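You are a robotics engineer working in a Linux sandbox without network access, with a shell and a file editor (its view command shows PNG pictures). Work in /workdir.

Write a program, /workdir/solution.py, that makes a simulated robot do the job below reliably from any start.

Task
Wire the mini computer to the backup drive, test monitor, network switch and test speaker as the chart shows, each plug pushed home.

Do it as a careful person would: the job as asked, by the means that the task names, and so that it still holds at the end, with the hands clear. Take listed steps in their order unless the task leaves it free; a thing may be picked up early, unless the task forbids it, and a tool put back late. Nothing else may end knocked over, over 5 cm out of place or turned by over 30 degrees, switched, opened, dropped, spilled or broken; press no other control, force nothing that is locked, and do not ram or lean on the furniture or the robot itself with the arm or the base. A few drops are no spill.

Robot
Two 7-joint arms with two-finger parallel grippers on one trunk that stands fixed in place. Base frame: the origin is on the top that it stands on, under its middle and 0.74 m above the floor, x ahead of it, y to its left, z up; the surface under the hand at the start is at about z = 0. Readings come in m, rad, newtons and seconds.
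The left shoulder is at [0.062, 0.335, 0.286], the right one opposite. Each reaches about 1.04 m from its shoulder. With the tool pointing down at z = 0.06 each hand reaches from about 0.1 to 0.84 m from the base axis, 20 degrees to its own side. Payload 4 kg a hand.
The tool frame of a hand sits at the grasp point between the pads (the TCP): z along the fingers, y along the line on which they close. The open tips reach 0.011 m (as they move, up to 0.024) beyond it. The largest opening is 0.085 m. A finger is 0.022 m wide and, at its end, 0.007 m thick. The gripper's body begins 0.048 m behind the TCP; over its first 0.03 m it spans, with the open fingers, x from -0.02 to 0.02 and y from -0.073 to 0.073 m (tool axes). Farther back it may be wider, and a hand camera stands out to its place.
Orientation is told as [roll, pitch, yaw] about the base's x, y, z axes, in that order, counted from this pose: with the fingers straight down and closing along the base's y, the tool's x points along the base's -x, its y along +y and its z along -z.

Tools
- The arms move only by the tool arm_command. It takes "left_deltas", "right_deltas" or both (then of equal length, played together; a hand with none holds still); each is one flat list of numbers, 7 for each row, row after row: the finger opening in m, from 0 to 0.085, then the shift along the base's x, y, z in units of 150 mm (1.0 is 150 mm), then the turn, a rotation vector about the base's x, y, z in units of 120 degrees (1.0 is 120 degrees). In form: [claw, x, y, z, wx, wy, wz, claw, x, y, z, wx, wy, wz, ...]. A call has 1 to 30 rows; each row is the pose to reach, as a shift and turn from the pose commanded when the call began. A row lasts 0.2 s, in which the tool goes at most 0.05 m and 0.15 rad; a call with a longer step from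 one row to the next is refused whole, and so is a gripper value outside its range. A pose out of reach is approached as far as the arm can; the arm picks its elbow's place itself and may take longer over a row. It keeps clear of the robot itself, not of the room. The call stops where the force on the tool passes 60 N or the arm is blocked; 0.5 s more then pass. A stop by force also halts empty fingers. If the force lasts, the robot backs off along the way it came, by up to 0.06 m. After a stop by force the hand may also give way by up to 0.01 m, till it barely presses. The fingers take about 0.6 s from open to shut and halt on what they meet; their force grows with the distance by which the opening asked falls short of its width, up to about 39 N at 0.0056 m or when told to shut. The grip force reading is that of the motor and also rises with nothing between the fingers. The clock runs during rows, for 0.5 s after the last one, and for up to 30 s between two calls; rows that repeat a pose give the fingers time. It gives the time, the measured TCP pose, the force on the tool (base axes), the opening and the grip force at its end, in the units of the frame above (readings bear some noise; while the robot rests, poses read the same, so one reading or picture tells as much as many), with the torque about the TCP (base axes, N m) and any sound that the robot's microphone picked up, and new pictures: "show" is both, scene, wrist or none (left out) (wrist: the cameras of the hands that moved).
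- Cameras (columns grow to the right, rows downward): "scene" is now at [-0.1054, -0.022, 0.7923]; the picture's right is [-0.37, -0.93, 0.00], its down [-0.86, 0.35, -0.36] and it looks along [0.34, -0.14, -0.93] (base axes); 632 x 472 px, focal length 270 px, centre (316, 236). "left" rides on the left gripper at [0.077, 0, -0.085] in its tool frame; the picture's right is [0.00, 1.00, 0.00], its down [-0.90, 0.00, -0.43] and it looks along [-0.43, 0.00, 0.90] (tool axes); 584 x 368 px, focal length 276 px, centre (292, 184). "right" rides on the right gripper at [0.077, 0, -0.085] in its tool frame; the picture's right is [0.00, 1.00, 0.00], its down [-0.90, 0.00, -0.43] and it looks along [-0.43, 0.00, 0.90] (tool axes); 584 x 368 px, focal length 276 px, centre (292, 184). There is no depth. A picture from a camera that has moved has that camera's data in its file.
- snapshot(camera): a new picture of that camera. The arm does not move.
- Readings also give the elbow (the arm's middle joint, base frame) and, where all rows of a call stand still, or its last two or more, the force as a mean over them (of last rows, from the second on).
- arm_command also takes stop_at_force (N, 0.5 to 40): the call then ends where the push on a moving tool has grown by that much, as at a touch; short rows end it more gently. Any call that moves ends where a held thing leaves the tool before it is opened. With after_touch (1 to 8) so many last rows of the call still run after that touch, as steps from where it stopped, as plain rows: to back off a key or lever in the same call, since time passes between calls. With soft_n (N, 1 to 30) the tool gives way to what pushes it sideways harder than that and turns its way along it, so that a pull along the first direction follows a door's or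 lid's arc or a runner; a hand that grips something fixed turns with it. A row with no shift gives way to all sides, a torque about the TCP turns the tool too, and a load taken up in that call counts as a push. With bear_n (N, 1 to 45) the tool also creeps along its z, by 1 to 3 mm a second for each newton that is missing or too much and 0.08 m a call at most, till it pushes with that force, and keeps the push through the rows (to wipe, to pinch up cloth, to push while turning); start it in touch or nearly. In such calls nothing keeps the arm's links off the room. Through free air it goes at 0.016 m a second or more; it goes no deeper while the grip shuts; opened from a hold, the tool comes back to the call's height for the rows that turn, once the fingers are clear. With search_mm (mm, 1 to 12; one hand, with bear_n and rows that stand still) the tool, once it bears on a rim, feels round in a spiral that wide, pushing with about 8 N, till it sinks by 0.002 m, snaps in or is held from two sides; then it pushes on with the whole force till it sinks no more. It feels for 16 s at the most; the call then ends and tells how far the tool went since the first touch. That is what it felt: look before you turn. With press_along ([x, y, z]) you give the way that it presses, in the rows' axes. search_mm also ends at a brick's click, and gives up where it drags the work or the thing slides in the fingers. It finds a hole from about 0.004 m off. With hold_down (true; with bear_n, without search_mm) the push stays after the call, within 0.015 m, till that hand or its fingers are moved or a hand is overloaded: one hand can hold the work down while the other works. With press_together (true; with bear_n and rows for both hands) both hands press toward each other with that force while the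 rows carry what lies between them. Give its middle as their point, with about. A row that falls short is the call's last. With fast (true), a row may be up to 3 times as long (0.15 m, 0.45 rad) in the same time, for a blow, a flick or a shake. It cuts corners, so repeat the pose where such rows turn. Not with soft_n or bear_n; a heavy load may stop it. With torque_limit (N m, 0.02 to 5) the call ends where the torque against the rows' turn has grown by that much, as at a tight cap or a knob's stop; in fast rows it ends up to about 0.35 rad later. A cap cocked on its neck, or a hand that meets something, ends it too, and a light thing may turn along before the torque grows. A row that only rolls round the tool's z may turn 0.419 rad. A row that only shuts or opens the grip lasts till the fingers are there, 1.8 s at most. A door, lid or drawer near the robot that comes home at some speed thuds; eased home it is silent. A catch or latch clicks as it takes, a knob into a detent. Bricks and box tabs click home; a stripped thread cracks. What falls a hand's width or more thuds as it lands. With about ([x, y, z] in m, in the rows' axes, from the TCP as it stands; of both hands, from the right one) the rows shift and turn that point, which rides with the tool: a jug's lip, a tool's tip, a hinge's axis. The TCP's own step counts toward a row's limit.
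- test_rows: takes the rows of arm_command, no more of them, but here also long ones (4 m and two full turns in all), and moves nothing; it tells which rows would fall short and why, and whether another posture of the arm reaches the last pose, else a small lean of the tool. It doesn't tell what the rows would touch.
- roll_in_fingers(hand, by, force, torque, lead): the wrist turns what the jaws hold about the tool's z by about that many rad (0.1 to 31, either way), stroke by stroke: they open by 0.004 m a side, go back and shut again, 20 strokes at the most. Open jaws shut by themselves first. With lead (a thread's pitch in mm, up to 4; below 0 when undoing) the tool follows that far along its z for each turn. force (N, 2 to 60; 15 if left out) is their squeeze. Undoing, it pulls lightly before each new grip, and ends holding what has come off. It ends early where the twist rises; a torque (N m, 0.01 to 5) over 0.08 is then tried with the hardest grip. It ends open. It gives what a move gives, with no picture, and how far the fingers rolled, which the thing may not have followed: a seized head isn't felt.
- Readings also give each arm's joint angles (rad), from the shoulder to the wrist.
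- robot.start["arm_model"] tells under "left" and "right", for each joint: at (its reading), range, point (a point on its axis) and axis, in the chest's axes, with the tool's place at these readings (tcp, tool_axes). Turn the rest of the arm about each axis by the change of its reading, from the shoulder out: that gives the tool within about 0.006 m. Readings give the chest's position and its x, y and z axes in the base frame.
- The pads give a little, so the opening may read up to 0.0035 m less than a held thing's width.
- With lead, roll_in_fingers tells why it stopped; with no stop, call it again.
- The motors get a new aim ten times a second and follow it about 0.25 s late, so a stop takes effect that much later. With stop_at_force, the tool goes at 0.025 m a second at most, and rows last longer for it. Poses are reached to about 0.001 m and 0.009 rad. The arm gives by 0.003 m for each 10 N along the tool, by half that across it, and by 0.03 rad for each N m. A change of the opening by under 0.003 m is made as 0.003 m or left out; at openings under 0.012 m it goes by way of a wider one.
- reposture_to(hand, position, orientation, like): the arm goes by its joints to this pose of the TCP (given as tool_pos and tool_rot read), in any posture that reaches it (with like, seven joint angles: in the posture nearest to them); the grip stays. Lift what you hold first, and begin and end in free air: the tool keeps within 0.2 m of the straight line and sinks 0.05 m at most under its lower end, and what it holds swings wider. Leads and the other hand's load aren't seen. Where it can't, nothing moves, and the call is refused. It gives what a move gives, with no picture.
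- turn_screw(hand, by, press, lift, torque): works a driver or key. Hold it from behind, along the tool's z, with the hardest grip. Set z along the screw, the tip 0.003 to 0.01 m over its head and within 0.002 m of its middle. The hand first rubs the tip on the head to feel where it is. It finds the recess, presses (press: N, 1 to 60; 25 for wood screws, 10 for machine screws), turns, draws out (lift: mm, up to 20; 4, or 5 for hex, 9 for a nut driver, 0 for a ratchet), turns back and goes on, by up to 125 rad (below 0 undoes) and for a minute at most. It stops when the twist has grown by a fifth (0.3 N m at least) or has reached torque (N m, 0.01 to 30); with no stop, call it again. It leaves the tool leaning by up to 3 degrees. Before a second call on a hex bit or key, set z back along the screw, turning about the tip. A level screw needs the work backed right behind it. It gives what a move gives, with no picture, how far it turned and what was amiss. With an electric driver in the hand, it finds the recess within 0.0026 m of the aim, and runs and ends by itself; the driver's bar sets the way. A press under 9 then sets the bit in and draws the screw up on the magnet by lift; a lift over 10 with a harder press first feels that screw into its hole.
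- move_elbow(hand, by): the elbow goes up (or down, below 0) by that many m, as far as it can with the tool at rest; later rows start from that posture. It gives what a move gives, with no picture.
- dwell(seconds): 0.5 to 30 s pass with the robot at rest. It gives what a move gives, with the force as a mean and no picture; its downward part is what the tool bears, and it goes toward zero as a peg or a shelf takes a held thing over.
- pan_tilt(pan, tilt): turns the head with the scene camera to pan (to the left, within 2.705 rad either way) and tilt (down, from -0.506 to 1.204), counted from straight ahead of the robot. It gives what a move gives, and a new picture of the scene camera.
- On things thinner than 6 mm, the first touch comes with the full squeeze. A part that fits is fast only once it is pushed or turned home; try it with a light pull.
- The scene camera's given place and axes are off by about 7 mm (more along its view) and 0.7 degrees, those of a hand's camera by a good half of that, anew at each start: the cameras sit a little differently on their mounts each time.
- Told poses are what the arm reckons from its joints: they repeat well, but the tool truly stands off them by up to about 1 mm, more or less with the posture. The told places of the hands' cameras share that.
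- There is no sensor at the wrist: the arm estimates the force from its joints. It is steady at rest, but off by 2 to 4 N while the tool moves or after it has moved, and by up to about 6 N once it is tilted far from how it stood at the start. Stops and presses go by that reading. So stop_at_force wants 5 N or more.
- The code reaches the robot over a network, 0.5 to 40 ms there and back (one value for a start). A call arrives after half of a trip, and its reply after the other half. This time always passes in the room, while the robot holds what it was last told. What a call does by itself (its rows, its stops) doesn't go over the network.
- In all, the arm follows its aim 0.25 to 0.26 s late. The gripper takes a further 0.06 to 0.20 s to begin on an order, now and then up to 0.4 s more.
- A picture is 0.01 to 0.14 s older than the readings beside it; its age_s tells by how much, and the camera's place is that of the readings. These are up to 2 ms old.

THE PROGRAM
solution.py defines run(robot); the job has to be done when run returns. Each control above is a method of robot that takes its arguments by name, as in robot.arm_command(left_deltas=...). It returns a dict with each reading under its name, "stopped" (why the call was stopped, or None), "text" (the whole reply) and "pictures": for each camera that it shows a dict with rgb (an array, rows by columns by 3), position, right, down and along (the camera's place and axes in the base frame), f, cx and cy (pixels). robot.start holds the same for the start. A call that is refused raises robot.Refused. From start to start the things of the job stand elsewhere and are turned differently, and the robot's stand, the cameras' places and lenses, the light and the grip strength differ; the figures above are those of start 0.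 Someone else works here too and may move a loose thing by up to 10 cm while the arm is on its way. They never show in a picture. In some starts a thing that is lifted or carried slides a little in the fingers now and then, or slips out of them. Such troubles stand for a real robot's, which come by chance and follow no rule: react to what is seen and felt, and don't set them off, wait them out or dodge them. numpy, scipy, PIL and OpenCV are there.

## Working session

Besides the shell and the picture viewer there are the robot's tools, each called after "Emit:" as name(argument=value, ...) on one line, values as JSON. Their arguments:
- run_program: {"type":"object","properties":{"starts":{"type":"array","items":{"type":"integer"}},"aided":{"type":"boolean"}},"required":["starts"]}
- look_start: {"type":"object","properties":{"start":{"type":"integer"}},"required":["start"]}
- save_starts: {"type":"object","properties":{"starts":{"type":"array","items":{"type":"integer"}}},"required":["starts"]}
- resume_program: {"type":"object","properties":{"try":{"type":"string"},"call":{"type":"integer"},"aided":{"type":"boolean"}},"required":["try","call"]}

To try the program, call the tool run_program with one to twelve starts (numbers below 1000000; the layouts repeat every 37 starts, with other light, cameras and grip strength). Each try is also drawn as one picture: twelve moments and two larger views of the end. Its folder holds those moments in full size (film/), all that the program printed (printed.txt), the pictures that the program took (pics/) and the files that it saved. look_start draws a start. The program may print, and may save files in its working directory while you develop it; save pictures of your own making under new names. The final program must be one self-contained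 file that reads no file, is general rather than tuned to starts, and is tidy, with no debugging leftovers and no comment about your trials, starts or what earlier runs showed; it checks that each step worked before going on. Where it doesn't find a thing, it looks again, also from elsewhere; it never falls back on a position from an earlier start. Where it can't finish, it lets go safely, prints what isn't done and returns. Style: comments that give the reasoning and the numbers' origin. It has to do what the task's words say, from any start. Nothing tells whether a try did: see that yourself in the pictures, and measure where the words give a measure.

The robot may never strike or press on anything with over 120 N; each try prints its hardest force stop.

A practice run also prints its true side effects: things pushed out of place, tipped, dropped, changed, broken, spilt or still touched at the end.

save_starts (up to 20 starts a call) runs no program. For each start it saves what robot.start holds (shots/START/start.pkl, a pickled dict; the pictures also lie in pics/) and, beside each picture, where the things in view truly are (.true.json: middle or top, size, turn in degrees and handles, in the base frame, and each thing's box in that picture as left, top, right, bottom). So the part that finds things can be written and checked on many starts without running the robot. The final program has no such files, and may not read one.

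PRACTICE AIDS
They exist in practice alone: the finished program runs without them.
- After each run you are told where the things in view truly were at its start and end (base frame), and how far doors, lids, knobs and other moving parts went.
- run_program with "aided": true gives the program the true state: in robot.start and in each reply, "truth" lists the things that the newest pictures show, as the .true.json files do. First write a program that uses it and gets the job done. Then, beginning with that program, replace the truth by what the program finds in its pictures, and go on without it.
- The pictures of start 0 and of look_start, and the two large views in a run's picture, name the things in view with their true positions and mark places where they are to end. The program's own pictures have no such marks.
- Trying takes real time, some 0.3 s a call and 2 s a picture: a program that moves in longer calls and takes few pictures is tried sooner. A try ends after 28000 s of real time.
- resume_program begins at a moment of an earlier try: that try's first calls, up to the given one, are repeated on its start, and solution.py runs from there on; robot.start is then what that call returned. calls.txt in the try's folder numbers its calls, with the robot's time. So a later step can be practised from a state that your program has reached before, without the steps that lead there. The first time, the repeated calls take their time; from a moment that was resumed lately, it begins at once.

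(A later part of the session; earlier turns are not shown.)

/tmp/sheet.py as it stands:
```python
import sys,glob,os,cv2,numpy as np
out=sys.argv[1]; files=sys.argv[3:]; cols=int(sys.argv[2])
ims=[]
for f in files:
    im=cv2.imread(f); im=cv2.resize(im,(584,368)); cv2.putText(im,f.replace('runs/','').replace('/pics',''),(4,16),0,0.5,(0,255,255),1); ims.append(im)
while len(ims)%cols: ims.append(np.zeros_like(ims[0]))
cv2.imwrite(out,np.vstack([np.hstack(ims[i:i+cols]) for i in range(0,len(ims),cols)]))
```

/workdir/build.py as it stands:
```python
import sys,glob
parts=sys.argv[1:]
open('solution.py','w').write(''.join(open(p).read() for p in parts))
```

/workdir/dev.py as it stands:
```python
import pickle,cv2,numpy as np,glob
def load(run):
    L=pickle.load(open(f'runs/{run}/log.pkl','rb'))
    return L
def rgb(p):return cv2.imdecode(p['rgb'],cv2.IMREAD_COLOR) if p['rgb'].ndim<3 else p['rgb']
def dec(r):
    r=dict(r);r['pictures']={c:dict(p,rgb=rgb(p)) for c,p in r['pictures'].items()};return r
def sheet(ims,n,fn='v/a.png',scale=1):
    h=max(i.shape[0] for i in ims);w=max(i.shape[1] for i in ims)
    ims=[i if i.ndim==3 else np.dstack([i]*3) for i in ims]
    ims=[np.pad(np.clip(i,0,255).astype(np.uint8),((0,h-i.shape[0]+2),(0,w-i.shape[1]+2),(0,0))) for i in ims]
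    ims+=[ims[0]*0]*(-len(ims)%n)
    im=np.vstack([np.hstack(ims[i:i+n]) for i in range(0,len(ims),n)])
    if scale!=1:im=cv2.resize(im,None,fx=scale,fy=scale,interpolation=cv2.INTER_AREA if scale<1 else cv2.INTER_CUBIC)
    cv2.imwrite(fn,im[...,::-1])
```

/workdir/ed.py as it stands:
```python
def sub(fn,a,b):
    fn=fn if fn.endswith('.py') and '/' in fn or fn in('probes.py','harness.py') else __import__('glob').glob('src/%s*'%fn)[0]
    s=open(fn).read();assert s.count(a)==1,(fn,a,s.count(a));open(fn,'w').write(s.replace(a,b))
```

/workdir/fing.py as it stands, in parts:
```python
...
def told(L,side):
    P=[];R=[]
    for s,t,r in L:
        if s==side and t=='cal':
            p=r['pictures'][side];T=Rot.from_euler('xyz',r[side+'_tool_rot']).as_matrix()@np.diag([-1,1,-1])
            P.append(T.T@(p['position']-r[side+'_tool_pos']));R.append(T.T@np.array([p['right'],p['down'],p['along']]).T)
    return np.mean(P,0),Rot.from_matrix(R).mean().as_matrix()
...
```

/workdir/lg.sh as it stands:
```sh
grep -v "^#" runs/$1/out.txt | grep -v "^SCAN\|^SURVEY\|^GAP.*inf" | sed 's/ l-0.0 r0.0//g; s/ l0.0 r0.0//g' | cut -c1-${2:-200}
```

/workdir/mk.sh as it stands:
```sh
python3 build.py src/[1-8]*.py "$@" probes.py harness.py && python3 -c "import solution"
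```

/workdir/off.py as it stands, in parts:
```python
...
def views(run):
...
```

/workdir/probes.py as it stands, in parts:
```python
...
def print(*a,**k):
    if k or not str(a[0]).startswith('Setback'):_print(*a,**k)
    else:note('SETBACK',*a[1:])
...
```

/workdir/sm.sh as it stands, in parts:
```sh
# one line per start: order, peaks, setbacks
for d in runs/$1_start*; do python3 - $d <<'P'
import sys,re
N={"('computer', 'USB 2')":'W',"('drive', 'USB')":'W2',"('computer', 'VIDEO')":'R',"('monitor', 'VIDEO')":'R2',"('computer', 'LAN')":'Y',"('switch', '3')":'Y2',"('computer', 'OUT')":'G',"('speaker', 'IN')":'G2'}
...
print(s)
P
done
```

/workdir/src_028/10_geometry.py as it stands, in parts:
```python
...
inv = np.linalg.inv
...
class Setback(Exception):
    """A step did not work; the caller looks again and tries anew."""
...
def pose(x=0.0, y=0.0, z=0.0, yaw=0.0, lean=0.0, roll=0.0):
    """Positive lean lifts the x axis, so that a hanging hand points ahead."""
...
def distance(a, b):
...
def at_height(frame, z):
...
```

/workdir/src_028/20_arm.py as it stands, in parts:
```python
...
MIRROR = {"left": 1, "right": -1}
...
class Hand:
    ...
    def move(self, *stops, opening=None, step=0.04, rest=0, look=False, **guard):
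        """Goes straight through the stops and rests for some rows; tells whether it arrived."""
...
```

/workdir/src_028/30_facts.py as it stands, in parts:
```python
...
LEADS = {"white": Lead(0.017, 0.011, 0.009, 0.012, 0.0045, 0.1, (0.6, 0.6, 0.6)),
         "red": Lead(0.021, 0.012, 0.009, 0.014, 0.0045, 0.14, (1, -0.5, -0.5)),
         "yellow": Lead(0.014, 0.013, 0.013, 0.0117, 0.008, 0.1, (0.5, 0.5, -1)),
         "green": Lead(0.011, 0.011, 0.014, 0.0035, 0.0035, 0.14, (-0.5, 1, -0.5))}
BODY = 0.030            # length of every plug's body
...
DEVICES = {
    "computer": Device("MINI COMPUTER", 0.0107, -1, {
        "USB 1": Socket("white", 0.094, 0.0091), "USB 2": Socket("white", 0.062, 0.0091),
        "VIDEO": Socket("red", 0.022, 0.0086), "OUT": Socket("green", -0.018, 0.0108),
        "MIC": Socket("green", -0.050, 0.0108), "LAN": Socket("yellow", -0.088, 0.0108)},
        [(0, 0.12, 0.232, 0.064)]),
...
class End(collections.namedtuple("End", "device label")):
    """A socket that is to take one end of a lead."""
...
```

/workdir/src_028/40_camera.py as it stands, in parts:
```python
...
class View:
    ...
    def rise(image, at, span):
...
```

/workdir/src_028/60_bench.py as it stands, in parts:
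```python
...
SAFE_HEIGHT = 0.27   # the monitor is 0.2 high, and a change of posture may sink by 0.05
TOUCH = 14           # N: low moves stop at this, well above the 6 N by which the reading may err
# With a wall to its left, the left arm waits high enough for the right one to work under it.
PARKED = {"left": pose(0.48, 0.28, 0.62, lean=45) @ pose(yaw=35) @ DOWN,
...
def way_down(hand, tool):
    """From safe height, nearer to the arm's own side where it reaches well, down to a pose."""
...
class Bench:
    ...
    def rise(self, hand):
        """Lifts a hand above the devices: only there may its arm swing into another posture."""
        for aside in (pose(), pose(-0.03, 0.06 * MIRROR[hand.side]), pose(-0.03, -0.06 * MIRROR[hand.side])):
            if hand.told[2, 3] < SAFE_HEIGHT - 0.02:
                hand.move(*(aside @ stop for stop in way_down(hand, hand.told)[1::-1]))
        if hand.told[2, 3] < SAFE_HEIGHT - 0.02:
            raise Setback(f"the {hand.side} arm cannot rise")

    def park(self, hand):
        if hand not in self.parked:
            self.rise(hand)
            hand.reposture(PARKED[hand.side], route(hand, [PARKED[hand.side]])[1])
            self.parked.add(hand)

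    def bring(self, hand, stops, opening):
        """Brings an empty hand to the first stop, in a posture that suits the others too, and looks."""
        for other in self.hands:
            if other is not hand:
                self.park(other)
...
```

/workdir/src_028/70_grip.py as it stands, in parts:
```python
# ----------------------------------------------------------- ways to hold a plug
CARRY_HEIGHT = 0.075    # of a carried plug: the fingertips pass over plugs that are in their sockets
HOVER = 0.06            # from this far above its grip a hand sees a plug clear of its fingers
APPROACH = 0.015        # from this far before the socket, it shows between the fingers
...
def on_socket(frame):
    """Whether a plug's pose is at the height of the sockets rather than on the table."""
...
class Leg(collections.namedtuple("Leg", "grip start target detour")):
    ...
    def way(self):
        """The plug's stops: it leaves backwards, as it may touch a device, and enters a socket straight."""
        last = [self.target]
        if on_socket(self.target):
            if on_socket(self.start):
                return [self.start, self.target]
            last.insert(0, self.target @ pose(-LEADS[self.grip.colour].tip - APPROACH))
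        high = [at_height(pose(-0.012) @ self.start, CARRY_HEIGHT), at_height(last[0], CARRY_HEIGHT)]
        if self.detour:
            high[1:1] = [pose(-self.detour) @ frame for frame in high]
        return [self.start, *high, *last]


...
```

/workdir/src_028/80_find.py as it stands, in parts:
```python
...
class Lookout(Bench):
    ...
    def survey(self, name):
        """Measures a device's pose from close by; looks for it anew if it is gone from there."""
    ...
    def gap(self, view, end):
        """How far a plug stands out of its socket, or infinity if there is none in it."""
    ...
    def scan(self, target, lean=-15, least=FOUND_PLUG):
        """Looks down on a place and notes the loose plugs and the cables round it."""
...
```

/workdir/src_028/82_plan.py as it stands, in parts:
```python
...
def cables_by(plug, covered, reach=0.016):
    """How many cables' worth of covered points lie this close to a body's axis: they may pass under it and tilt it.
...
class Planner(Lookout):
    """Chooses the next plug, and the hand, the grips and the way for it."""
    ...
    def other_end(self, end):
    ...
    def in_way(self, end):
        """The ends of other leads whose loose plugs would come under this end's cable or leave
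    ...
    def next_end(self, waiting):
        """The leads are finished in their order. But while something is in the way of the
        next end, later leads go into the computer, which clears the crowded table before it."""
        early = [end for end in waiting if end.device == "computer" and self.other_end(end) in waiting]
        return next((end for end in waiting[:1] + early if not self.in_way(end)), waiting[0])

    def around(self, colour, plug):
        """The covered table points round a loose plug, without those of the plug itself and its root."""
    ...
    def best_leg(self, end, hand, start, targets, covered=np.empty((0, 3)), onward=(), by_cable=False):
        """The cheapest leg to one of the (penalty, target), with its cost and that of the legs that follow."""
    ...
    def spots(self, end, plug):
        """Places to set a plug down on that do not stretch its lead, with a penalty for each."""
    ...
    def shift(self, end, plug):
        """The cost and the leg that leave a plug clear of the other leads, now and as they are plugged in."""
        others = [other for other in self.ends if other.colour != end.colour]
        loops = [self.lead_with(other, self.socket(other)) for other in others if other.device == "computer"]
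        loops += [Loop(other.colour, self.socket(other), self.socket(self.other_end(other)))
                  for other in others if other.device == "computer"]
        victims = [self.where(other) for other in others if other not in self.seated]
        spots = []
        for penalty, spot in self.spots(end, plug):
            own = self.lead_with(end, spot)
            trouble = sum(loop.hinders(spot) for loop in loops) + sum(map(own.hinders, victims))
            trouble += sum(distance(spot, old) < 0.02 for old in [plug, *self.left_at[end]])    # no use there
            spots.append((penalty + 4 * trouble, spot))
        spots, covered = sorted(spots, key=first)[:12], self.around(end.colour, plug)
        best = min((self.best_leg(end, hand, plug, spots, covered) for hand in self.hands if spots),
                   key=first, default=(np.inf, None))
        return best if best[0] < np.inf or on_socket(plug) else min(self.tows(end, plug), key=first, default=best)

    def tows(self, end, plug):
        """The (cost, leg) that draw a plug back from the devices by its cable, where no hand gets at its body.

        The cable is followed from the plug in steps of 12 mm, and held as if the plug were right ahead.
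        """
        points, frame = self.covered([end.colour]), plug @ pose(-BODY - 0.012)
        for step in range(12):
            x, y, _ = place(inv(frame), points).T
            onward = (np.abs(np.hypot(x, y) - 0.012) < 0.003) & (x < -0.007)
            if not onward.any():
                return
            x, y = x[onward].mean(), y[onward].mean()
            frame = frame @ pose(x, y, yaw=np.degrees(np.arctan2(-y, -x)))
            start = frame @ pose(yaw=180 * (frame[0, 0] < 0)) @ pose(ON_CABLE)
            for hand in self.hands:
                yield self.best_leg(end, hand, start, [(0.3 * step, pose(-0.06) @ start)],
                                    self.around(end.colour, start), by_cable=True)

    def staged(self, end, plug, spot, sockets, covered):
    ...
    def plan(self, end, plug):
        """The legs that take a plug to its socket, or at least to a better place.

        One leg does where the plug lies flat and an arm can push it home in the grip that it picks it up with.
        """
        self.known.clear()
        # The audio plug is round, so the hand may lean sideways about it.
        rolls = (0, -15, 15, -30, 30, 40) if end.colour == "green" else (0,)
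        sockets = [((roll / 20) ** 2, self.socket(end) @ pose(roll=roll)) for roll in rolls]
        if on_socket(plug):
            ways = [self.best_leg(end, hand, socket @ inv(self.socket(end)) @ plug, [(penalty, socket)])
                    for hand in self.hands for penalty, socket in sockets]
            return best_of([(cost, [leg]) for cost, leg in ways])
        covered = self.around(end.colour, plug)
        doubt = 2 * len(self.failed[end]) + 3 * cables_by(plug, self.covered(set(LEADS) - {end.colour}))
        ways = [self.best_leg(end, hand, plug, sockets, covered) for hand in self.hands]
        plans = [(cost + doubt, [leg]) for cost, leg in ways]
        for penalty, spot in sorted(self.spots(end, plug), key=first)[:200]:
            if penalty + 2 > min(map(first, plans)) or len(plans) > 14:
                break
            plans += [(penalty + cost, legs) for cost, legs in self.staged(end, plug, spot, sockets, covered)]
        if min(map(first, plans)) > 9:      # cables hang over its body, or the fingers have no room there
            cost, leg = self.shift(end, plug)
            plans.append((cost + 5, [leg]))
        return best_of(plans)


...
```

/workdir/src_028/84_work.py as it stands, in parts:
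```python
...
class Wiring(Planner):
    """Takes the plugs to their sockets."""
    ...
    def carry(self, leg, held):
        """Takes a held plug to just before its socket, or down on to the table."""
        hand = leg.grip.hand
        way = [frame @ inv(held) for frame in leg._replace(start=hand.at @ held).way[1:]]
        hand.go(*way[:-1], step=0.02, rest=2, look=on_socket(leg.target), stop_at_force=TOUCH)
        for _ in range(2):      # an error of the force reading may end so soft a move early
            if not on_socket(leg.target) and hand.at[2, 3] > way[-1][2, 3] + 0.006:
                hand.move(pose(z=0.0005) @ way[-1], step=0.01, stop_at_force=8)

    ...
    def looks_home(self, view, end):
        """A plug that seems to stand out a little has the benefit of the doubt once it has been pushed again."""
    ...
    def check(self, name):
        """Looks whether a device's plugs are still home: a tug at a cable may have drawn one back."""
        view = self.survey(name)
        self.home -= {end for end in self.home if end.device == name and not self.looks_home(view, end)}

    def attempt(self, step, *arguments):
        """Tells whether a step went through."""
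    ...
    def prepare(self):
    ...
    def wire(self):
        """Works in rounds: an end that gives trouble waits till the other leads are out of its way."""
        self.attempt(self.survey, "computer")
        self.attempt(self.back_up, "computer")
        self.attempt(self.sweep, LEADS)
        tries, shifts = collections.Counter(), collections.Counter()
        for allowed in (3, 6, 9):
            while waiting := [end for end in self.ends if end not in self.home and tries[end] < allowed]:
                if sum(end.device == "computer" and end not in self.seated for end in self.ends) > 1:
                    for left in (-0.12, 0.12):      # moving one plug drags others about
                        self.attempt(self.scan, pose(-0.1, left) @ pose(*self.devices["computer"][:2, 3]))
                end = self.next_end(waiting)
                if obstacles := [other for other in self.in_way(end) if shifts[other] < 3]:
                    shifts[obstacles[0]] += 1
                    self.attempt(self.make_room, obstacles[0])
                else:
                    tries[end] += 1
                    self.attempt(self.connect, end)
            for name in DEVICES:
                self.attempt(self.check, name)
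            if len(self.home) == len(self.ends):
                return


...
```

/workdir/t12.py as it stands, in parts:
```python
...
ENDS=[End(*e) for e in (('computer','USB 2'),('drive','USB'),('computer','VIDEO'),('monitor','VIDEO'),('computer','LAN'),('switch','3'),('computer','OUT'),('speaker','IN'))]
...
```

View /tmp/a.png

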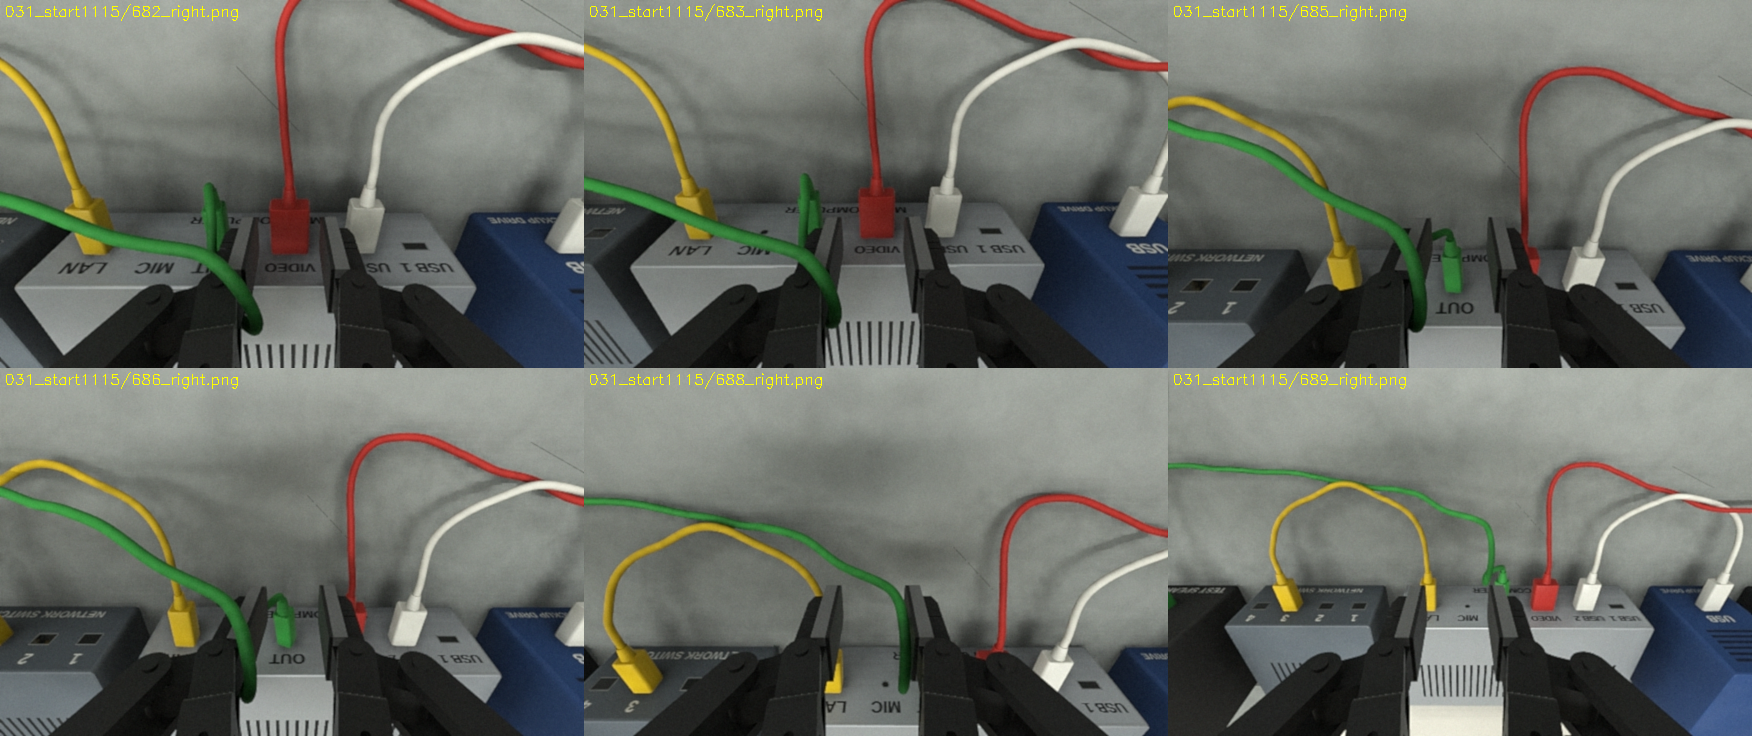

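```bash
cd /workdir && grep -h "out of reach" runs/02[0-4]_start*/out.txt | cut -c1-110 | head -20; grep -l "out of reach" runs/02[0-4]_start*/out.txt | wc -l; cat exp_cable.py; cat exp_stop.py
```

```text
#434 arm r t958 (362.0 229.0 240.1 | y0.1 l14.9 r-0.1) F [ 0.1 -0.3 -0.8] o29.6 q [ 1.7  1.1  1.5  1.  -1.   1
#328 arm r t676 (327.7 233.6 148.8 | y0.0 l5.0 r0.3) F [-1.8  1.8 -0.9] o29.4 q [ 1.7  1.2  1.5  1.1 -1.2  1.6
2
# dev: the second plug of each lead is first towed by its cable
_conn0=Wiring.connect;_towed=set()
def _conn(self,end):
    if end.device!='computer' and end not in _towed:
        _towed.add(end);plug=self.locate(end);self.known.clear()
        cost,leg=min(self.tows(end,plug),key=first,default=(np.inf,None))
        note('TOW',tuple(end),'%.1f'%cost,*([leg.grip.hand.side,tuple(leg.grip)[2:],_s(plug),_s(leg.start)] if leg else []))
        if leg:self.attempt(self.take,end,plug,[leg])
    return _conn0(self,end)
Wiring.connect=_conn
# dev: the first press at each end is cut short at the catch, to try the regrip in the socket
_press0=Wiring.press;_cut=set()
def _short(self,hand,held,socket,tip,aim):
    key=round(socket[1,3],2)
    if any(abs(key-k)<.015 for k in _cut):return _press0(self,hand,held,socket,tip,aim)
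    mv=hand.move
    def m(*a,**k):
        r=mv(*a,**k)
        if (inv(socket)@hand.at@held)[0,3]>-.0052:_cut.add(key);return False
        return r
    hand.move=m
    try:return _press0(self,hand,held,socket,tip,aim)
    finally:del hand.move
Wiring.press=_short
```

```bash
cd /workdir && python3 - <<'E'
from ed import sub
# ---- guarded rise
sub('60','''TOUCH = 14           # N: low moves stop at this, well above the 6 N by which the reading may err
''','''CARRY_HEIGHT = 0.075  # at this height the fingertips, or a carried plug, pass over plugs that are in their sockets
TOUCH = 14           # N: low moves stop at this, well above the 6 N by which the reading may err
SOFT_TOUCH = 8       # N: for moves that may be repeated, should that error end them early
''')
sub('70','''CARRY_HEIGHT = 0.075    # of a carried plug: the fingertips pass over plugs that are in their sockets
''','''TOW_HEIGHT = 0.02       # a towed cable stays low, so that its plug slides out from under what hangs over it
''')
sub('60','''        """Lifts a hand above the devices: only there may its arm swing into another posture."""
        for aside in (pose(), pose(-0.03, 0.06 * MIRROR[hand.side]), pose(-0.03, -0.06 * MIRROR[hand.side])):
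            if hand.told[2, 3] < SAFE_HEIGHT - 0.02:
                hand.move(*(aside @ stop for stop in way_down(hand, hand.told)[1::-1]))
        if hand.told[2, 3] < SAFE_HEIGHT - 0.02:
            raise Setback(f"the {hand.side} arm cannot rise")
''','''        """Lifts a hand above the devices: only there may its arm swing into another posture.

        A cable that has caught on a finger would tip its device over with some 10 N. It drops
        off once the hand, kept low, has gone back and to the side on which the cable goes on.
        """
        if hand.told[2, 3] > SAFE_HEIGHT - 0.02:
            return
        low = at_height(hand.told, max(hand.told[2, 3], CARRY_HEIGHT))
        guard = {"stop_at_force": SOFT_TOUCH} if low[2, 3] < 0.1 else {}
        for back, outward in ((0, 0), (0.07, 0.08), (0.07, -0.08)):
            aside = pose(-back, outward * MIRROR[hand.side]) @ low
            hand.move(low, aside, *way_down(hand, aside)[1::-1], **guard)
            if hand.told[2, 3] > SAFE_HEIGHT - 0.02:
                return
            hand.move(low)
        raise Setback(f"the {hand.side} arm cannot rise")
''')
sub('84','''        for _ in range(2):      # an error of the force reading may end so soft a move early
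''','''        for _ in range(2):
''')
sub('84','step=0.01, stop_at_force=8)','step=0.01, stop_at_force=SOFT_TOUCH)')
# ---- low tow
sub('70','''        high = [at_height(pose(-0.012) @ self.start, CARRY_HEIGHT), at_height(last[0], CARRY_HEIGHT)]
''','''        height = CARRY_HEIGHT if self.grip.back < BODY else TOW_HEIGHT
        high = [at_height(pose(-0.012) @ self.start, height), at_height(last[0], height)]
''')
# ---- order
sub('82','''        """The leads are finished in their order. But while something is in the way of the
        next end, later leads go into the computer, which clears the crowded table before it."""
        early = [end for end in waiting if end.device == "computer" and self.other_end(end) in waiting]
        return next((end for end in waiting[:1] + early if not self.in_way(end)), waiting[0])
''','''        """The leads are finished in their order. But while something is in the way of the next end, the
        yellow lead may go into the computer, which makes room on the crowded table before it.

        The green one may not: it would hang right beside the red plug, which is easily dragged under it.
        """
        early = [end for end in waiting if end == ("computer", "LAN")]
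        return next((end for end in waiting[:1] + early if not self.in_way(end)), waiting[0])

    def trapped(self, end, plug):
        """Whether the cable of a lead that is plugged in hangs over a plug, where it would get between the fingers.

        After five tries at that plug this no longer counts: a glint on it may pass for a white cable.
        """
        plugged = {other.colour for other in self.seated} - {end.colour}
        above = sum(cables_by(plug, self.covered([colour]), LEADS[end.colour].width / 2) for colour in plugged)
        return above > 0.3 and not on_socket(plug) and len(self.failed[end]) + len(self.left_at[end]) < 5
''')
sub('82','''        spots, covered = sorted(spots, key=first)[:12], self.around(end.colour, plug)
        best = min((self.best_leg(end, hand, plug, spots, covered) for hand in self.hands if spots),
                   key=first, default=(np.inf, None))
        return best if best[0] < np.inf or on_socket(plug) else min(self.tows(end, plug), key=first, default=best)

    def tows(self, end, plug):
        """The (cost, leg) that draw a plug back from the devices by its cable, where no hand gets at its body.

        The cable is followed from the plug in steps of 12 mm, and held as if the plug were right ahead.
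        """
        points, frame = self.covered([end.colour]), plug @ pose(-BODY - 0.012)
        for step in range(12):
''','''        spots, covered = sorted(spots, key=first), self.around(end.colour, plug)
        by_body = (self.best_leg(end, hand, plug, spots[:12], covered) for hand in self.hands if spots)
        by_cable = () if on_socket(plug) else self.tows(end, plug, spots)
        for ways in (by_cable, by_body) if self.trapped(end, plug) else (by_body, by_cable):
            cost, leg = min(ways, key=first, default=(np.inf, None))
            if leg:
                break
        return cost, leg

    def tows(self, end, plug, spots):
        """The (cost, leg) that draw a plug by its cable to one of the spots well behind it.

        The cable is followed from the plug in steps of 12 mm, and held as if the plug were right ahead.
        """
        pulls = [(penalty, pose(*(spot - plug)[:2, 3])) for penalty, spot in spots if (inv(plug) @ spot)[0, 3] < -0.05]
        points, frame = self.covered([end.colour]), plug @ pose(-BODY - 0.012)
        for step in range(12):
''')
sub('82','''            if not onward.any():
                return
''','''            if not (pulls and onward.any()):
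                return
''')
sub('82','''            for hand in self.hands:
                yield self.best_leg(end, hand, start, [(0.3 * step, pose(-0.06) @ start)],
                                    self.around(end.colour, start), by_cable=True)
''','''            targets = [(penalty + 0.3 * step, pull @ start) for penalty, pull in pulls[:8]]
            for hand in self.hands:
                yield self.best_leg(end, hand, start, targets, self.around(end.colour, start), by_cable=True)
''')
sub('82','''        covered = self.around(end.colour, plug)
        doubt =''','''        if self.trapped(end, plug) and (leg := self.shift(end, plug)[1]):
            return [leg]
        covered = self.around(end.colour, plug)
        doubt =''')
sub('82','''> 9:      # cables hang over its body, or the fingers have no room there''','''> 9:      # the fingers have little room there''')
# ---- check
sub('84','''        view = self.survey(name)
        self.home -= {end for end in self.home if end.device == name and not self.looks_home(view, end)}
''','''        ends = {end for end in self.home if end.device == name}
        self.home -= ends       # they count again only once they have been seen
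        view = self.survey(name)
        self.home |= {end for end in ends if self.looks_home(view, end)}
''')
sub('84','for allowed in (3, 6, 9):','for allowed in (4, 8, 12):')
E
time python3 t20.py
```

```text
 0 Y [R for W (324 40 y7)>(344 22 y0) 1.1] W W2 R R2 Y2 G G2 1s
 1 W W2 Y [G for R (249 8 y14)>(248 -18 y0) 1.0] R R2 Y2 G G2 1s
 2 W W2 R R2 Y Y2 G G2 0s
 3 Y [R for W (339 62 y2)>(223 142 y0) 1.9] W W2 [G for R (248 3 y17)>(298 -18 y0) 0.9] R R2 Y2 G G2 2s
 4 Y [R for W (358 88 y0)>(211 102 y0) 1.9] W W2 [G for R (252 17 y10)>(336 -18 y0) 0.8] R R2 Y2 G G2 2s
 5 Y [R for W (364 50 y3)>(348 22 y0) 0.6] W W2 R R2 Y2 G G2 1s
 6 W W2 R R2 Y Y2 G G2 0s
 7 W W2 R R2 Y Y2 G G2 0s
 8 W W2 R R2 Y Y2 G G2 0s
 9 Y [R for W (280 38 y-2)>(243 42 y0) 1.0] W W2 [G for R (349 -5 y0)>(343 -38 y0) 0.5] R R2 Y2 G G2 2s
10 W W2 R R2 Y Y2 G G2 0s
11 W W2 R R2 Y Y2 G G2 0s
12 W W2 Y [G for R (255 -5 y10)>(273 -38 y0) 0.9] R R2 Y2 G G2 1s
13 W W2 Y [G for R (235 -10 y14)>(265 -18 y0) 0.9] R R2 Y2 G G2 1s
14 Y [R for W (324 32 y1)>(223 122 y0) 1.8] W W2 [G for R (275 -4 y8)>(323 -18 y0) 0.7] R R2 Y2 G G2 2s
15 Y [R for W (304 63 y24)>(298 22 y0) 1.5] W W2 R R2 Y2 G G2 1s
16 W W2 R R2 Y Y2 G G2 0s
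17 W W2 R R2 Y Y2 G G2 0s
18 W W2 R R2 Y Y2 G G2 0s
19 Y [G for W (259 51 y6)>(223 -18 y0) 1.4] W W2 R R2 Y2 G G2 1s
real	0m8.471s
user	0m15.336s
sys	0m0.274s
```

```bash
cd /workdir && python3 - <<'E'
from ed import sub
sub('60','''            hand.move(low)
''','''            hand.move(low, stop_at_force=TOUCH)
''')
E
cat > t31.py <<'E'
# false positives of trapped() on logged scans
from off import *
from t12 import ENDS
import sys
def one(run):
    class R:start=pickle.load(open('shots/0/start.pkl','rb'))
    b=Planner(R);b.ends=ENDS;out=[];cnt=0
    for n,tag,v,r in views(run):
        if tag!='scan':continue
        b.devices=r['devices'];b.seated={End(*e) for e in r['seated']}
        b.look_at=lambda *a:v
        c=v.camera;t=c[:3,3]-c[:3,2]*c[2,3]/c[2,2];tg=pose(*t[:2])
        b.scan(tg)
        for col in LEADS:
            for p in b.loose[col]:
                if distance(p,tg)>.04:continue
                cnt+=1
                a={k:round(cables_by(p,b.covered([k]),LEADS[col].width/2),2) for k in {e.colour for e in b.seated}-{col}}
                if sum(a.values())>.03:out.append((n,col,{k:float(x) for k,x in a.items() if x}))
    return run,cnt,out
if __name__=='__main__':
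    import multiprocessing as mp
    runs=[os.path.basename(d) for k in('020','022','023','024') for d in sorted(glob.glob('runs/%s_start*'%k))]
    for s in mp.Pool(4).imap(one,runs):print(*s,flush=True)
E
time python3 t31.py
```

```text
020_start10 16 []
020_start12 12 []
020_start13 17 []
020_start14 29 []
020_start15 10 []
020_start16 16 []
020_start17 9 []
020_start19 25 []
020_start4 9 []
020_start9 15 []
022_start14 19 []
022_start15 13 []
022_start19 19 []
023_start37 0 []
023_start38 13 []
023_start40 10 []
023_start42 15 [(268, 'red', {'green': 0.63, 'yellow': 0.37}), (282, 'red', {'green': 0.58, 'yellow': 0.3}), (386, 'red', {'green': 0.32, 'yellow': 0.05}), (397, 'red', {'green': 0.2})]
023_start44 10 []
023_start45 14 []
023_start48 15 []
023_start55 12 []
024_start37 11 []
024_start41 10 []
024_start42 16 [(268, 'red', {'green': 0.82, 'yellow': 0.27}), (282, 'red', {'green': 0.73, 'yellow': 0.35}), (384, 'red', {'green': 0.35, 'yellow': 0.07}), (395, 'red', {'green': 0.17}), (494, 'red', {'green': 0.13, 'yellow': 0.17}), (512, 'red', {'green': 1.38, 'yellow': 0.28})]
024_start47 16 []
024_start49 12 []
024_start51 16 []
024_start53 16 []
024_start54 9 []
real	3m45.185s
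user	7m12.052s
sys	0m6.851s
```

```bash
cd /workdir && python3 - <<'E'
from ed import sub
sub('82','return above > 0.3 and','return above > 0.1 and')
E
cat > exp_resume.py <<'E'

# dev: take over a half done job
def run(robot):
    job = Wiring(robot)
    for h in job.hands:
        h.told_opening=h.opening
        if h.told[2,3]<.1:job.rise(h)
    assert job.prepare()
    for name in DEVICES:
        view=job.survey(name)
        for end in job.ends:
            if end.device==name and job.gap(view,end)<.003:job.seated.add(end);job.home.add(end)
    job.wire()
    for hand in job.hands:job.attempt(job.park, hand)
    print('undone',[e for e in job.ends if e not in job.home])
E
sh mk.sh exp_resume.py; awk 'NR>=280 && NR<=300' runs/028_start1140/calls.txt | tr '\n' ';'; echo; python3 - <<'E'
import json
for f in ('028_start1140/pics/308_left','028_start1140/pics/312_left','028_start1115/pics/310_left','028_start1115/pics/598_left'):
    print(f,{k:v for k,v in json.load(open(f'/workdir/runs/{f}.json')).items() if k in('time_s','t','age_s','call')}, list(json.load(open(f'/workdir/runs/{f}.json'))))
E
head -3 runs/028_start1140/calls.txt
```

```text
280 584.5 s arm_command;281 586.5 s arm_command;282 588.5 s arm_command;283 594.6 s reposture_to;284 595.7 s arm_command;285 597.8 s arm_command;286 600.0 s arm_command;287 602.3 s reposture_to;288 603.4 s arm_command;289 604.5 s arm_command;290 608.9 s arm_command;291 613.8 s reposture_to;292 615.4 s arm_command;293 619.2 s arm_command;294 621.0 s arm_command;295 622.9 s arm_command;296 624.7 s arm_command;297 630.7 s arm_command;298 634.2 s arm_command;299 640.1 s arm_command;300 641.2 s arm_command;
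028_start1140/pics/308_left {'age_s': 0.028} ['position', 'right', 'down', 'along', 'f', 'cx', 'cy', 'age_s']
028_start1140/pics/312_left {'age_s': 0.015} ['position', 'right', 'down', 'along', 'f', 'cx', 'cy', 'age_s']
028_start1115/pics/310_left {'age_s': 0.078} ['position', 'right', 'down', 'along', 'f', 'cx', 'cy', 'age_s']
028_start1115/pics/598_left {'age_s': 0.097} ['position', 'right', 'down', 'along', 'f', 'cx', 'cy', 'age_s']
1 2.5 s reposture_to
2 6.7 s reposture_to
3 8.0 s arm_command
```

```bash
cd /workdir && awk 'NR>=268 && NR<=300' runs/028_start1115/calls.txt | tr '\n' ';'
```

```text
268 512.4 s arm_command;269 514.9 s reposture_to;270 516.0 s arm_command;271 518.0 s arm_command;272 520.1 s arm_command;273 522.5 s reposture_to;274 523.6 s arm_command;275 524.7 s arm_command;276 529.5 s arm_command;277 532.2 s reposture_to;278 533.7 s arm_command;279 537.4 s arm_command;280 539.2 s arm_command;281 541.1 s arm_command;282 542.8 s arm_command;283 548.1 s arm_command;284 551.4 s arm_command;285 552.7 s arm_command;286 554.0 s arm_command;287 555.1 s arm_command;288 556.6 s arm_command;289 565.3 s arm_command;290 571.0 s arm_command;291 574.7 s arm_command;292 575.8 s arm_command;293 577.1 s arm_command;294 579.2 s arm_command;295 581.7 s reposture_to;296 583.2 s arm_command;297 584.3 s arm_command;298 587.0 s arm_command;299 588.2 s reposture_to;300 590.2 s arm_command;
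```

Emit:
resume_program(try="028_start1140", call=286)

```text
start 1140: the program ran to its end; ended at 1436 s after 305 calls; force stops 0; side effects: none; picture: runs/032_start1140/film.png
truly, at the start (base frame, m): white usb lead middle [0.208, 0.023, 0.005]; white plug middle [0.265, -0.051, 0.006], turned -102.0 degrees; white plug middle [0.289, 0.066, 0.006], turned -103.0 degrees; red video lead middle [0.202, 0.08, 0.006]; red plug middle [0.324, -0.053, 0.006], turned -80.0 degrees; red plug middle [0.277, 0.256, 0.006], turned -81.0 degrees; yellow network lead middle [0.247, -0.265, 0.003]; yellow plug middle [0.329, -0.203, 0.007], turned -96.0 degrees; yellow plug middle [0.314, -0.343, 0.007], turned -96.0 degrees; green audio lead middle [0.182, -0.268, 0.003]; green plug middle [0.325, -0.126, 0.006], turned -101.0 degrees; green plug middle [0.258, -0.455, 0.006], turned -101.0 degrees; test speaker middle [0.44, -0.442, 0.075], turned -88.0 degrees; network switch middle [0.431, -0.307, 0.031], turned -86.0 degrees; backup drive middle [0.452, 0.076, 0.055], turned -93.0 degrees; mini computer middle [0.452, -0.1, 0.032], turned -87.0 degrees
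truly, at the end (base frame, m): white usb lead middle [0.317, 0.016, 0.029]; white plug middle [0.388, -0.04, 0.036], turned -88.0 degrees; white plug middle [0.388, 0.076, 0.036], turned -90.0 degrees; red video lead middle [0.297, 0.083, 0.023]; red plug middle [0.388, -0.08, 0.036], turned -90.0 degrees; red plug middle [0.388, 0.236, 0.036], turned -90.0 degrees; yellow network lead middle [0.315, -0.257, 0.03]; yellow plug middle [0.391, -0.19, 0.036], turned -90.0 degrees; yellow plug middle [0.391, -0.325, 0.036], turned -90.0 degrees; green audio lead middle [0.274, -0.269, 0.013]; green plug middle [0.391, -0.12, 0.036], turned -90.0 degrees; green plug middle [0.391, -0.441, 0.036], turned -90.0 degrees; security module middle [0.232, -0.809, 0.019], turned -90.0 degrees; network card middle [0.267, -0.747, 0.04], turned -90.0 degrees; flash module middle [0.28, -0.809, 0.024], turned -90.0 degrees; coin cell middle [0.28, -0.859, 0.014], turned -90.0 degrees
undone []
```

```bash
cd /workdir && sh sm.sh 032; sh lg.sh 032_start1140 | head -40; grep -c "stopped in row" runs/032_start1140/out.txt;  grep "stopped in row" runs/032_start1140/out.txt | cut -c1-100; ls runs/032_start1140/pics/*.png | sed 's/.*\///' | tr '\n' ' '
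```

```text
1140: [R (261 -148 y-74) (307 -77 y-62)#84] Rr> Rr/22 R2r/23 Y2l/16 G2r+/18 cpu 58
DEV {'monitor': '(400 234 y-1)', 'computer': '(400 -101 y0)', 'drive': '(401 76 y-0)', 'switch': '(372 -311 y4)', 'speaker': '(380 -443 y2)'}
CHART ['USB 2', 'USB', 'VIDEO', 'VIDEO', 'LAN', '3', 'OUT', 'IN']
GAP ('computer', 'USB 2') -0.75 
GAP ('computer', 'LAN') -0.25 
GAP ('computer', 'OUT') -0.25 
GAP ('drive', 'USB') -0.50 
MOVE ('computer', 'VIDEO') 1.3 right (10, 0.055, 0.001, 0.007) (261 -148 y-74) (307 -77 y-62)
PLAN ('computer', 'VIDEO') right ((10, 0.055, 0.001, 0.007), '(269 -146 y-62)', '(307.4 -77.4 6.0 | y-61.7)', 0) cpu 36
HELD (0.1 0.0 0.0 | y-0.0) 
PLAN ('computer', 'VIDEO') right ((0, 0.02, 0.001, 0.007), '(326 -107 y-62)', '(399.7 -79.7 36.0 | y-0.1)', 0) cpu 39
HELD (-0.4 0.0 -0.2 | y-0.0 l-0.1 r0.0) 
CARRIED 
SHIFT 0.3 PITCH -2.5
PRESS [0.  0.7] SNAP peak 22 [ 0.4 -0.2  0.2] [-22.   1.   2.] -9.2:-0 -8.1:3 -7.5:5 -6.4:7 -6.1:9 -5.7:12 -5.7:15 -4.8:14 -4.7:18 -2.6:16 0.3:16 0.4:22
PLAN ('monitor', 'VIDEO') right ((10, 0.015, 0.001, 0.007), '(306 325 y41)', '(399.6 235.5 36.0 | y-0.3)', 0) cpu 41
HELD (-0.3 0.0 -0.3 | y-0.0) 
CARRIED 
SHIFT -0.5 PITCH 0.0
PRESS [0.  0.7] SNAP peak 23 [ 0.3  0.5 -0. ] [-23.  -2.   3.] -9.3:-0 -8.2:2 -7.9:5 -7.5:7 -7.2:7 -6.5:9 -6.5:12 -6.1:14 -5.1:15 -5.1:17 -3.9:17 -3.8:20 -3.8:23 0.3:20 0.3:23
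PLAN ('switch', '3') left ((10, 0.02, 0.001, 0.007), '(325 -343 y-23)', '(398.9 -324.3 36.0 | y-0.1)', 0) cpu 44
HELD (-0.2 0.0 -0.1 | y-0.0) 
CARRIED 
SHIFT -0.2 PITCH 0.0
PRESS [0.  0.7] SNAP peak 16 [ 0.5 -0.4  0.4] [-16.   1.   1.] -13.3:-0 -11.1:-0 -10.6:3 -10.3:4 -8.6:4 -8.4:6 -6.3:5 -6.1:8 -5.3:10 -5.2:11 -5.0:13 -3.5:13 -1.2:13 0.4:12 0.5:16
PLAN ('speaker', 'IN') right ((-10, 0.015, 0.001, 0.007), '(268 -457 y-12)', '(300.1 -440.9 5.5 | y60.0)', 0) ((20, 0.02, 0.001, 0.007), '(300 -441 y60)', '(400.1 -440.9 36.0 | y-0.4 l-0.0 r15.0)', 0)
HELD (0.7 0.0 0.1 | y-0.0 l-0.1 r0.0) 
SHIFT 0.8 PITCH 3.5
HELD (-0.2 0.0 -0.7 | y-0.0 l-0.1 r0.0) 
CARRIED 
SHIFT 0.8 PITCH 2.0
PRESS [0.  0.7] SNAP peak 18 [-0.5 -0.  -0.1] [-18.   1.   3.] -13.9:-0 -12.6:1 -11.1:3 -9.8:4 -7.9:4 -6.7:6 -6.0:9 -5.5:11 -4.8:13 -2.4:13 -0.7:14 -0.5:18
GAP ('computer', 'USB 2') 0.25 
GAP ('computer', 'VIDEO') -0.50 
GAP ('computer', 'LAN') -0.25 
GAP ('computer', 'OUT') -0.50 
GAP ('drive', 'USB') 0.00 
GAP ('monitor', 'VIDEO') 0.30 
GAP ('switch', '3') 0.05 
GAP ('speaker', 'IN') -0.20 
cpu 58
4
#137 arm r t1002 (382.8 236.9 39.6 | y0.4 l12.2 r-0.6) F [-1.8  0.4  0.5] o0.0 q [ 1.1  1.  -0.   1.
#187 arm l t1126 (381.4 -313.1 39.6 | y-0.3 l12.2 r0.9) F [ 0.6 -0.8 -0.4] o0.0 q [ 1.2  1.2 -0.1  0
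#198 arm l t1159 (381.4 -310.5 38.3 | y0.1 l17.6 r-0.3) F [-0.4 -0.6  0. ] o0.0 q [ 1.2  1.2 -0.   0
#244 arm r t1267 (380.1 -446.9 37.1 | y-0.1 l21.4 r15.5) F [-0.4  1.6  1.3] o0.0 q [-0.8  0.6 -0.   
331_right.png 332_right.png 338_left.png 339_left.png 344_right.png 349_right.png 355_left.png 359_left.png 363_left.png 366_left.png 371_left.png 376_right.png 382_left.png 386_left.png 390_left.png 395_right.png 401_left.png 405_left.png 409_left.png 413_left.png 417_left.png 423_right.png 435_right.png 439_right.png 443_right.png 447_right.png 467_right.png 471_right.png 478_right.png 482_right.png 487_right.png 491_right.png 495_right.png 519_left.png 523_left.png 530_left.png 535_left.png 542_left.png 546_left.png 550_left.png 554_left.png 577_left.png 582_right.png 590_right.png 594_right.png 598_right.png 605_right.png 608_right.png 628_right.png 632_right.png 636_right.png 642_left.png 646_left.png 
```

Emit:
resume_program(try="028_start1115", call=294)

```text
start 1115: the program ran to its end; ended at 1848 s after 457 calls; force stops 0; side effects: none; picture: runs/033_start1115/film.png
truly, at the start (base frame, m): white usb lead middle [0.235, 0.15, 0.004]; white plug middle [0.272, 0.066, 0.006], turned -116.0 degrees; white plug middle [0.327, 0.175, 0.006], turned -114.0 degrees; red video lead middle [0.238, 0.198, 0.004]; red plug middle [0.354, 0.048, 0.006], turned -87.0 degrees; red plug middle [0.336, 0.36, 0.006], turned -86.0 degrees; yellow network lead middle [0.249, -0.121, 0.004]; yellow plug middle [0.331, -0.054, 0.007], turned -95.0 degrees; yellow plug middle [0.319, -0.193, 0.007], turned -95.0 degrees; green audio lead middle [0.182, -0.234, 0.003]; green plug middle [0.26, -0.048, 0.006], turned -79.0 degrees; green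 plug middle [0.324, -0.378, 0.006], turned -79.0 degrees; backup drive middle [0.458, 0.181, 0.055], turned -90.0 degrees; test speaker middle [0.449, -0.354, 0.075], turned -83.0 degrees; network switch middle [0.45, -0.204, 0.031], turned -89.0 degrees; mini computer middle [0.458, -0.001, 0.032], turned -90.0 degrees
truly, at the end (base frame, m): white usb lead middle [0.317, 0.124, 0.028]; white plug middle [0.388, 0.061, 0.036], turned -92.0 degrees; white plug middle [0.388, 0.182, 0.036], turned -90.0 degrees; red video lead middle [0.298, 0.171, 0.022]; red plug middle [0.388, 0.021, 0.035], turned -90.0 degrees; red plug middle [0.388, 0.335, 0.036], turned -90.0 degrees; yellow network lead middle [0.313, -0.159, 0.031]; yellow plug middle [0.39, -0.089, 0.036], turned -91.0 degrees; yellow plug middle [0.39, -0.221, 0.036], turned -90.0 degrees; green audio lead middle [0.301, -0.161, 0.015]; green plug middle [0.39, -0.019, 0.036], turned -91.0 degrees; green plug middle [0.391, -0.345, 0.036], turned -91.0 degrees; security module middle [0.232, -0.709, 0.019], turned -90.0 degrees; coin cell middle [0.28, -0.759, 0.014], turned -90.0 degrees; flash module middle [0.28, -0.709, 0.024], turned -90.0 degrees
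undone []
```

```bash
cd /workdir && sh sm.sh 033; sh lg.sh 033_start1115 | grep -v "^GAP\|^CARRIED" | cut -c1-170| head -60; grep "stopped in row" runs/033_start1115/out.txt | cut -c1-100; ls runs/033_start1115/pics/*.png | sed 's/.*\///' | tr '\n' ' '
```

```text
1115: Rr+ {the plug has tipped in the fingers#161} Rr+ {the fingers did not shut on the plug alo#183} Rr+ {the plug is no longer where it was#195} Rr+ {the plug is no longer where it was#207} R2r/19 Y2l/16 [R (344 -2 y11) (274 21 y0)#299] G2l/22 Rl+/15 cpu 110
DEV {'monitor': '(399 335 y0)', 'computer': '(399 -0 y0)', 'switch': '(390 -204 y1)', 'speaker': '(390 -362 y8)', 'drive': '(399 182 y0)'}
CHART ['USB 2', 'USB', 'VIDEO', 'VIDEO', 'LAN', '3', 'OUT', 'IN']
PLAN ('computer', 'VIDEO') right ((10, 0.015, 0.0052, 0.0035), '(363 -64 y-14)', '(349.0 1.1 6.0 | y-0.0)', 0) ((5, 0.02, 0.001, 0.007), '(349 1 y0)', '(399.0 21.1 36.0 |
HELD (0.6 0.0 -1.0 | y-0.0 l0.2 r0.0) 
SHIFT 6.8 PITCH 10.0
HELD (-0.6 0.0 -1.9 | y-0.0 l0.2 r0.0) 
SHIFT 4.0 PITCH 7.5
SETBACK the plug has tipped in the fingers
PLAN ('computer', 'VIDEO') right ((0, 0.024, 0.0052, 0.0035), '(348 2 y12)', '(348.8 -38.8 6.0 | y-0.0)', 0) ((5, 0.02, 0.001, 0.007), '(349 -39 y0)', '(398.8 21.2 36.0 |
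SETBACK the fingers did not shut on the plug alone
PLAN ('computer', 'VIDEO') right ((20, 0.015, 0.001, 0.007), '(344 -3 y11)', '(299.1 41.4 6.0 | y-0.0)', 0) ((5, 0.02, 0.001, 0.007), '(299 41 y0)', '(399.1 21.4 36.0 | y
SETBACK the plug is no longer where it was
PLAN ('computer', 'VIDEO') right ((10, 0.024, 0.001, 0.007), '(344 -2 y11)', '(324.1 -58.8 6.0 | y-0.0)', 0) ((5, 0.02, 0.001, 0.007), '(324 -59 y0)', '(399.1 21.2 36.0 |
SETBACK the plug is no longer where it was
PLAN ('monitor', 'VIDEO') right ((15, 0.02, 0.001, 0.007), '(355 371 y38)', '(398.9 334.7 36.0 | y0.3)', 0) cpu 90
HELD (0.1 0.0 0.0 | y-0.0) 
SHIFT -0.5 PITCH 1.0
PRESS [0.  0.7] SNAP peak 19 [0.6 0.1 0.1] [-19.  -3.   1.] -8.9:1 -7.9:1 -7.5:4 -7.3:6 -6.6:8 -6.4:10 -6.2:13 -4.9:13 -4.5:15 -4.6:18 -4.0:18 -1.1:17 0.6:19
PLAN ('switch', '3') left ((5, 0.02, 0.001, 0.007), '(361 -235 y-10)', '(399.2 -220.3 36.0 | y0.1)', 0) cpu 92
HELD (0.0 0.0 -0.3 | y-0.0) 
SHIFT 0.0 PITCH -0.5
PRESS [0.  0.7] SNAP peak 16 [ 0.9 -0.3  0.4] [-16.   0.   1.] -13.0:-1 -10.9:-1 -10.1:-1 -9.0:3 -7.6:3 -6.1:4 -5.3:6 -5.3:8 -4.3:10 -4.3:11 -3.6:12 -1.2:10 0.8:12 0.9:16
MOVE ('computer', 'VIDEO') 4.9 left (-10, 0.015, 0.001, 0.007) (344 -2 y11) (274 21 y0)
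HELD (0.0 0.0 -0.7 | y-0.0) 
PLAN ('speaker', 'IN') left ((20, 0.02, 0.001, 0.007), '(274 -226 y-8)', '(398.8 -343.8 36.0 | y-0.9)', 0) cpu 97
HELD (0.2 0.0 -0.4 | y-0.0 l0.2 r0.0) 
SHIFT 1.3 PITCH 2.0
PRESS [0.  0.7] SNAP peak 22 [ 1.1 -0.9  0.2] [-22.   1.  -0.] -13.8:1 -11.8:2 -10.8:1 -10.2:5 -9.6:6 -9.1:8 -6.5:7 -6.1:8 -5.8:11 -4.5:10 -4.4:13 -4.2:15 -3.8:16 -3.6:18
PLAN ('computer', 'VIDEO') left ((0, 0.006, 0.001, 0.0035), '(280 -54 y-40)', '(299.0 1.0 6.0 | y-0.0)', 0) ((5, 0.02, 0.001, 0.007), '(299 1 y0)', '(399.0 21.0 36.0 | y0
HELD (-0.6 0.0 -2.4 | y-0.0 l-0.1 r0.0) 
SHIFT -7.5 PITCH -4.0
HELD (-0.2 0.0 -0.2 | y-0.0 l-0.1 r0.0) 
SHIFT -3.2 PITCH 1.0
PRESS [0.  0.7] SNAP peak 15 [-1.  -0.3 -0. ] [-15.   0.   2.] -9.4:-0 -8.2:3 -7.6:6 -7.4:9 -6.2:10 -5.2:12 -4.8:15 -1.1:11 -1.0:15
cpu 110
#152 arm r t1064 (328.3 3.3 35.3 | y0.3 l9.9 r0.5) F [ 2.7 -1.1  2.6] o21.2 q [1.  0.6 0.  2.  0.3 0
#217 arm r t1230 (380.8 336.5 39.2 | y-0.1 l18.9 r-0.9) F [ 1.6 -1.9  2. ] o0.0 q [ 1.2  1.3 -0.   0
#261 arm l t1345 (382.9 -205.6 39.8 | y-0.4 l12.6 r0.9) F [ 0.3  2.  -1.2] o0.0 q [ 1.1  1.  -0.   1
#320 arm l t1482 (373.7 -362.4 36.6 | y-0.4 l26.8 r-14.5) F [ 1.   0.6 -1.6] o0.0 q [ 1.3  1.1 -0.  
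#331 arm l t1518 (379.1 -343.8 40.3 | y-1.7 l21.7 r-15.5) F [ 1.2  0.  -2.2] o0.0 q [ 1.2  1.1 -0.  
341_right.png 342_right.png 348_left.png 349_left.png 354_right.png 359_right.png 364_left.png 369_left.png 374_right.png 379_left.png 384_left.png 388_left.png 394_right.png 398_right.png 402_right.png 406_right.png 412_left.png 417_right.png 421_right.png 425_right.png 429_right.png 433_right.png 438_left.png 443_left.png 447_left.png 451_left.png 455_left.png 459_left.png 463_left.png 469_right.png 473_right.png 477_right.png 481_right.png 485_right.png 489_right.png 493_right.png 501_right.png 504_right.png 512_right.png 517_right.png 521_right.png 525_right.png 535_right.png 539_right.png 544_right.png 548_right.png 552_right.png 556_right.png 560_right.png 564_right.png 572_right.png 576_right.png 580_right.png 584_right.png 606_left.png 610_left.png 617_left.png 622_left.png 626_left.png 630_left.png 651_left.png 655_left.png 667_left.png 671_left.png 678_left.png 682_left.png 690_left.png 694_left.png 698_left.png 702_left.png 706_left.png 732_left.png 736_left.png 741_right.png 746_left.png 751_left.png 755_left.png 759_left.png 763_left.png 767_left.png 774_left.png 777_left.png 794_left.png 798_left.png 803_right.png 808_left.png 812_left.png 
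```

```bash
cd /workdir && P=runs/033_start1115/pics; python3 /tmp/sheet.py /tmp/a.png 3 $P/384_left.png $P/489_right.png $P/493_right.png $P/501_right.png $P/504_right.png $P/517_right.png $P/521_right.png $P/539_right.png $P/544_right.png $P/667_left.png $P/678_left.png $P/763_left.png $P/767_left.png $P/774_left.png $P/794_left.png
```

```text
(no output)
```

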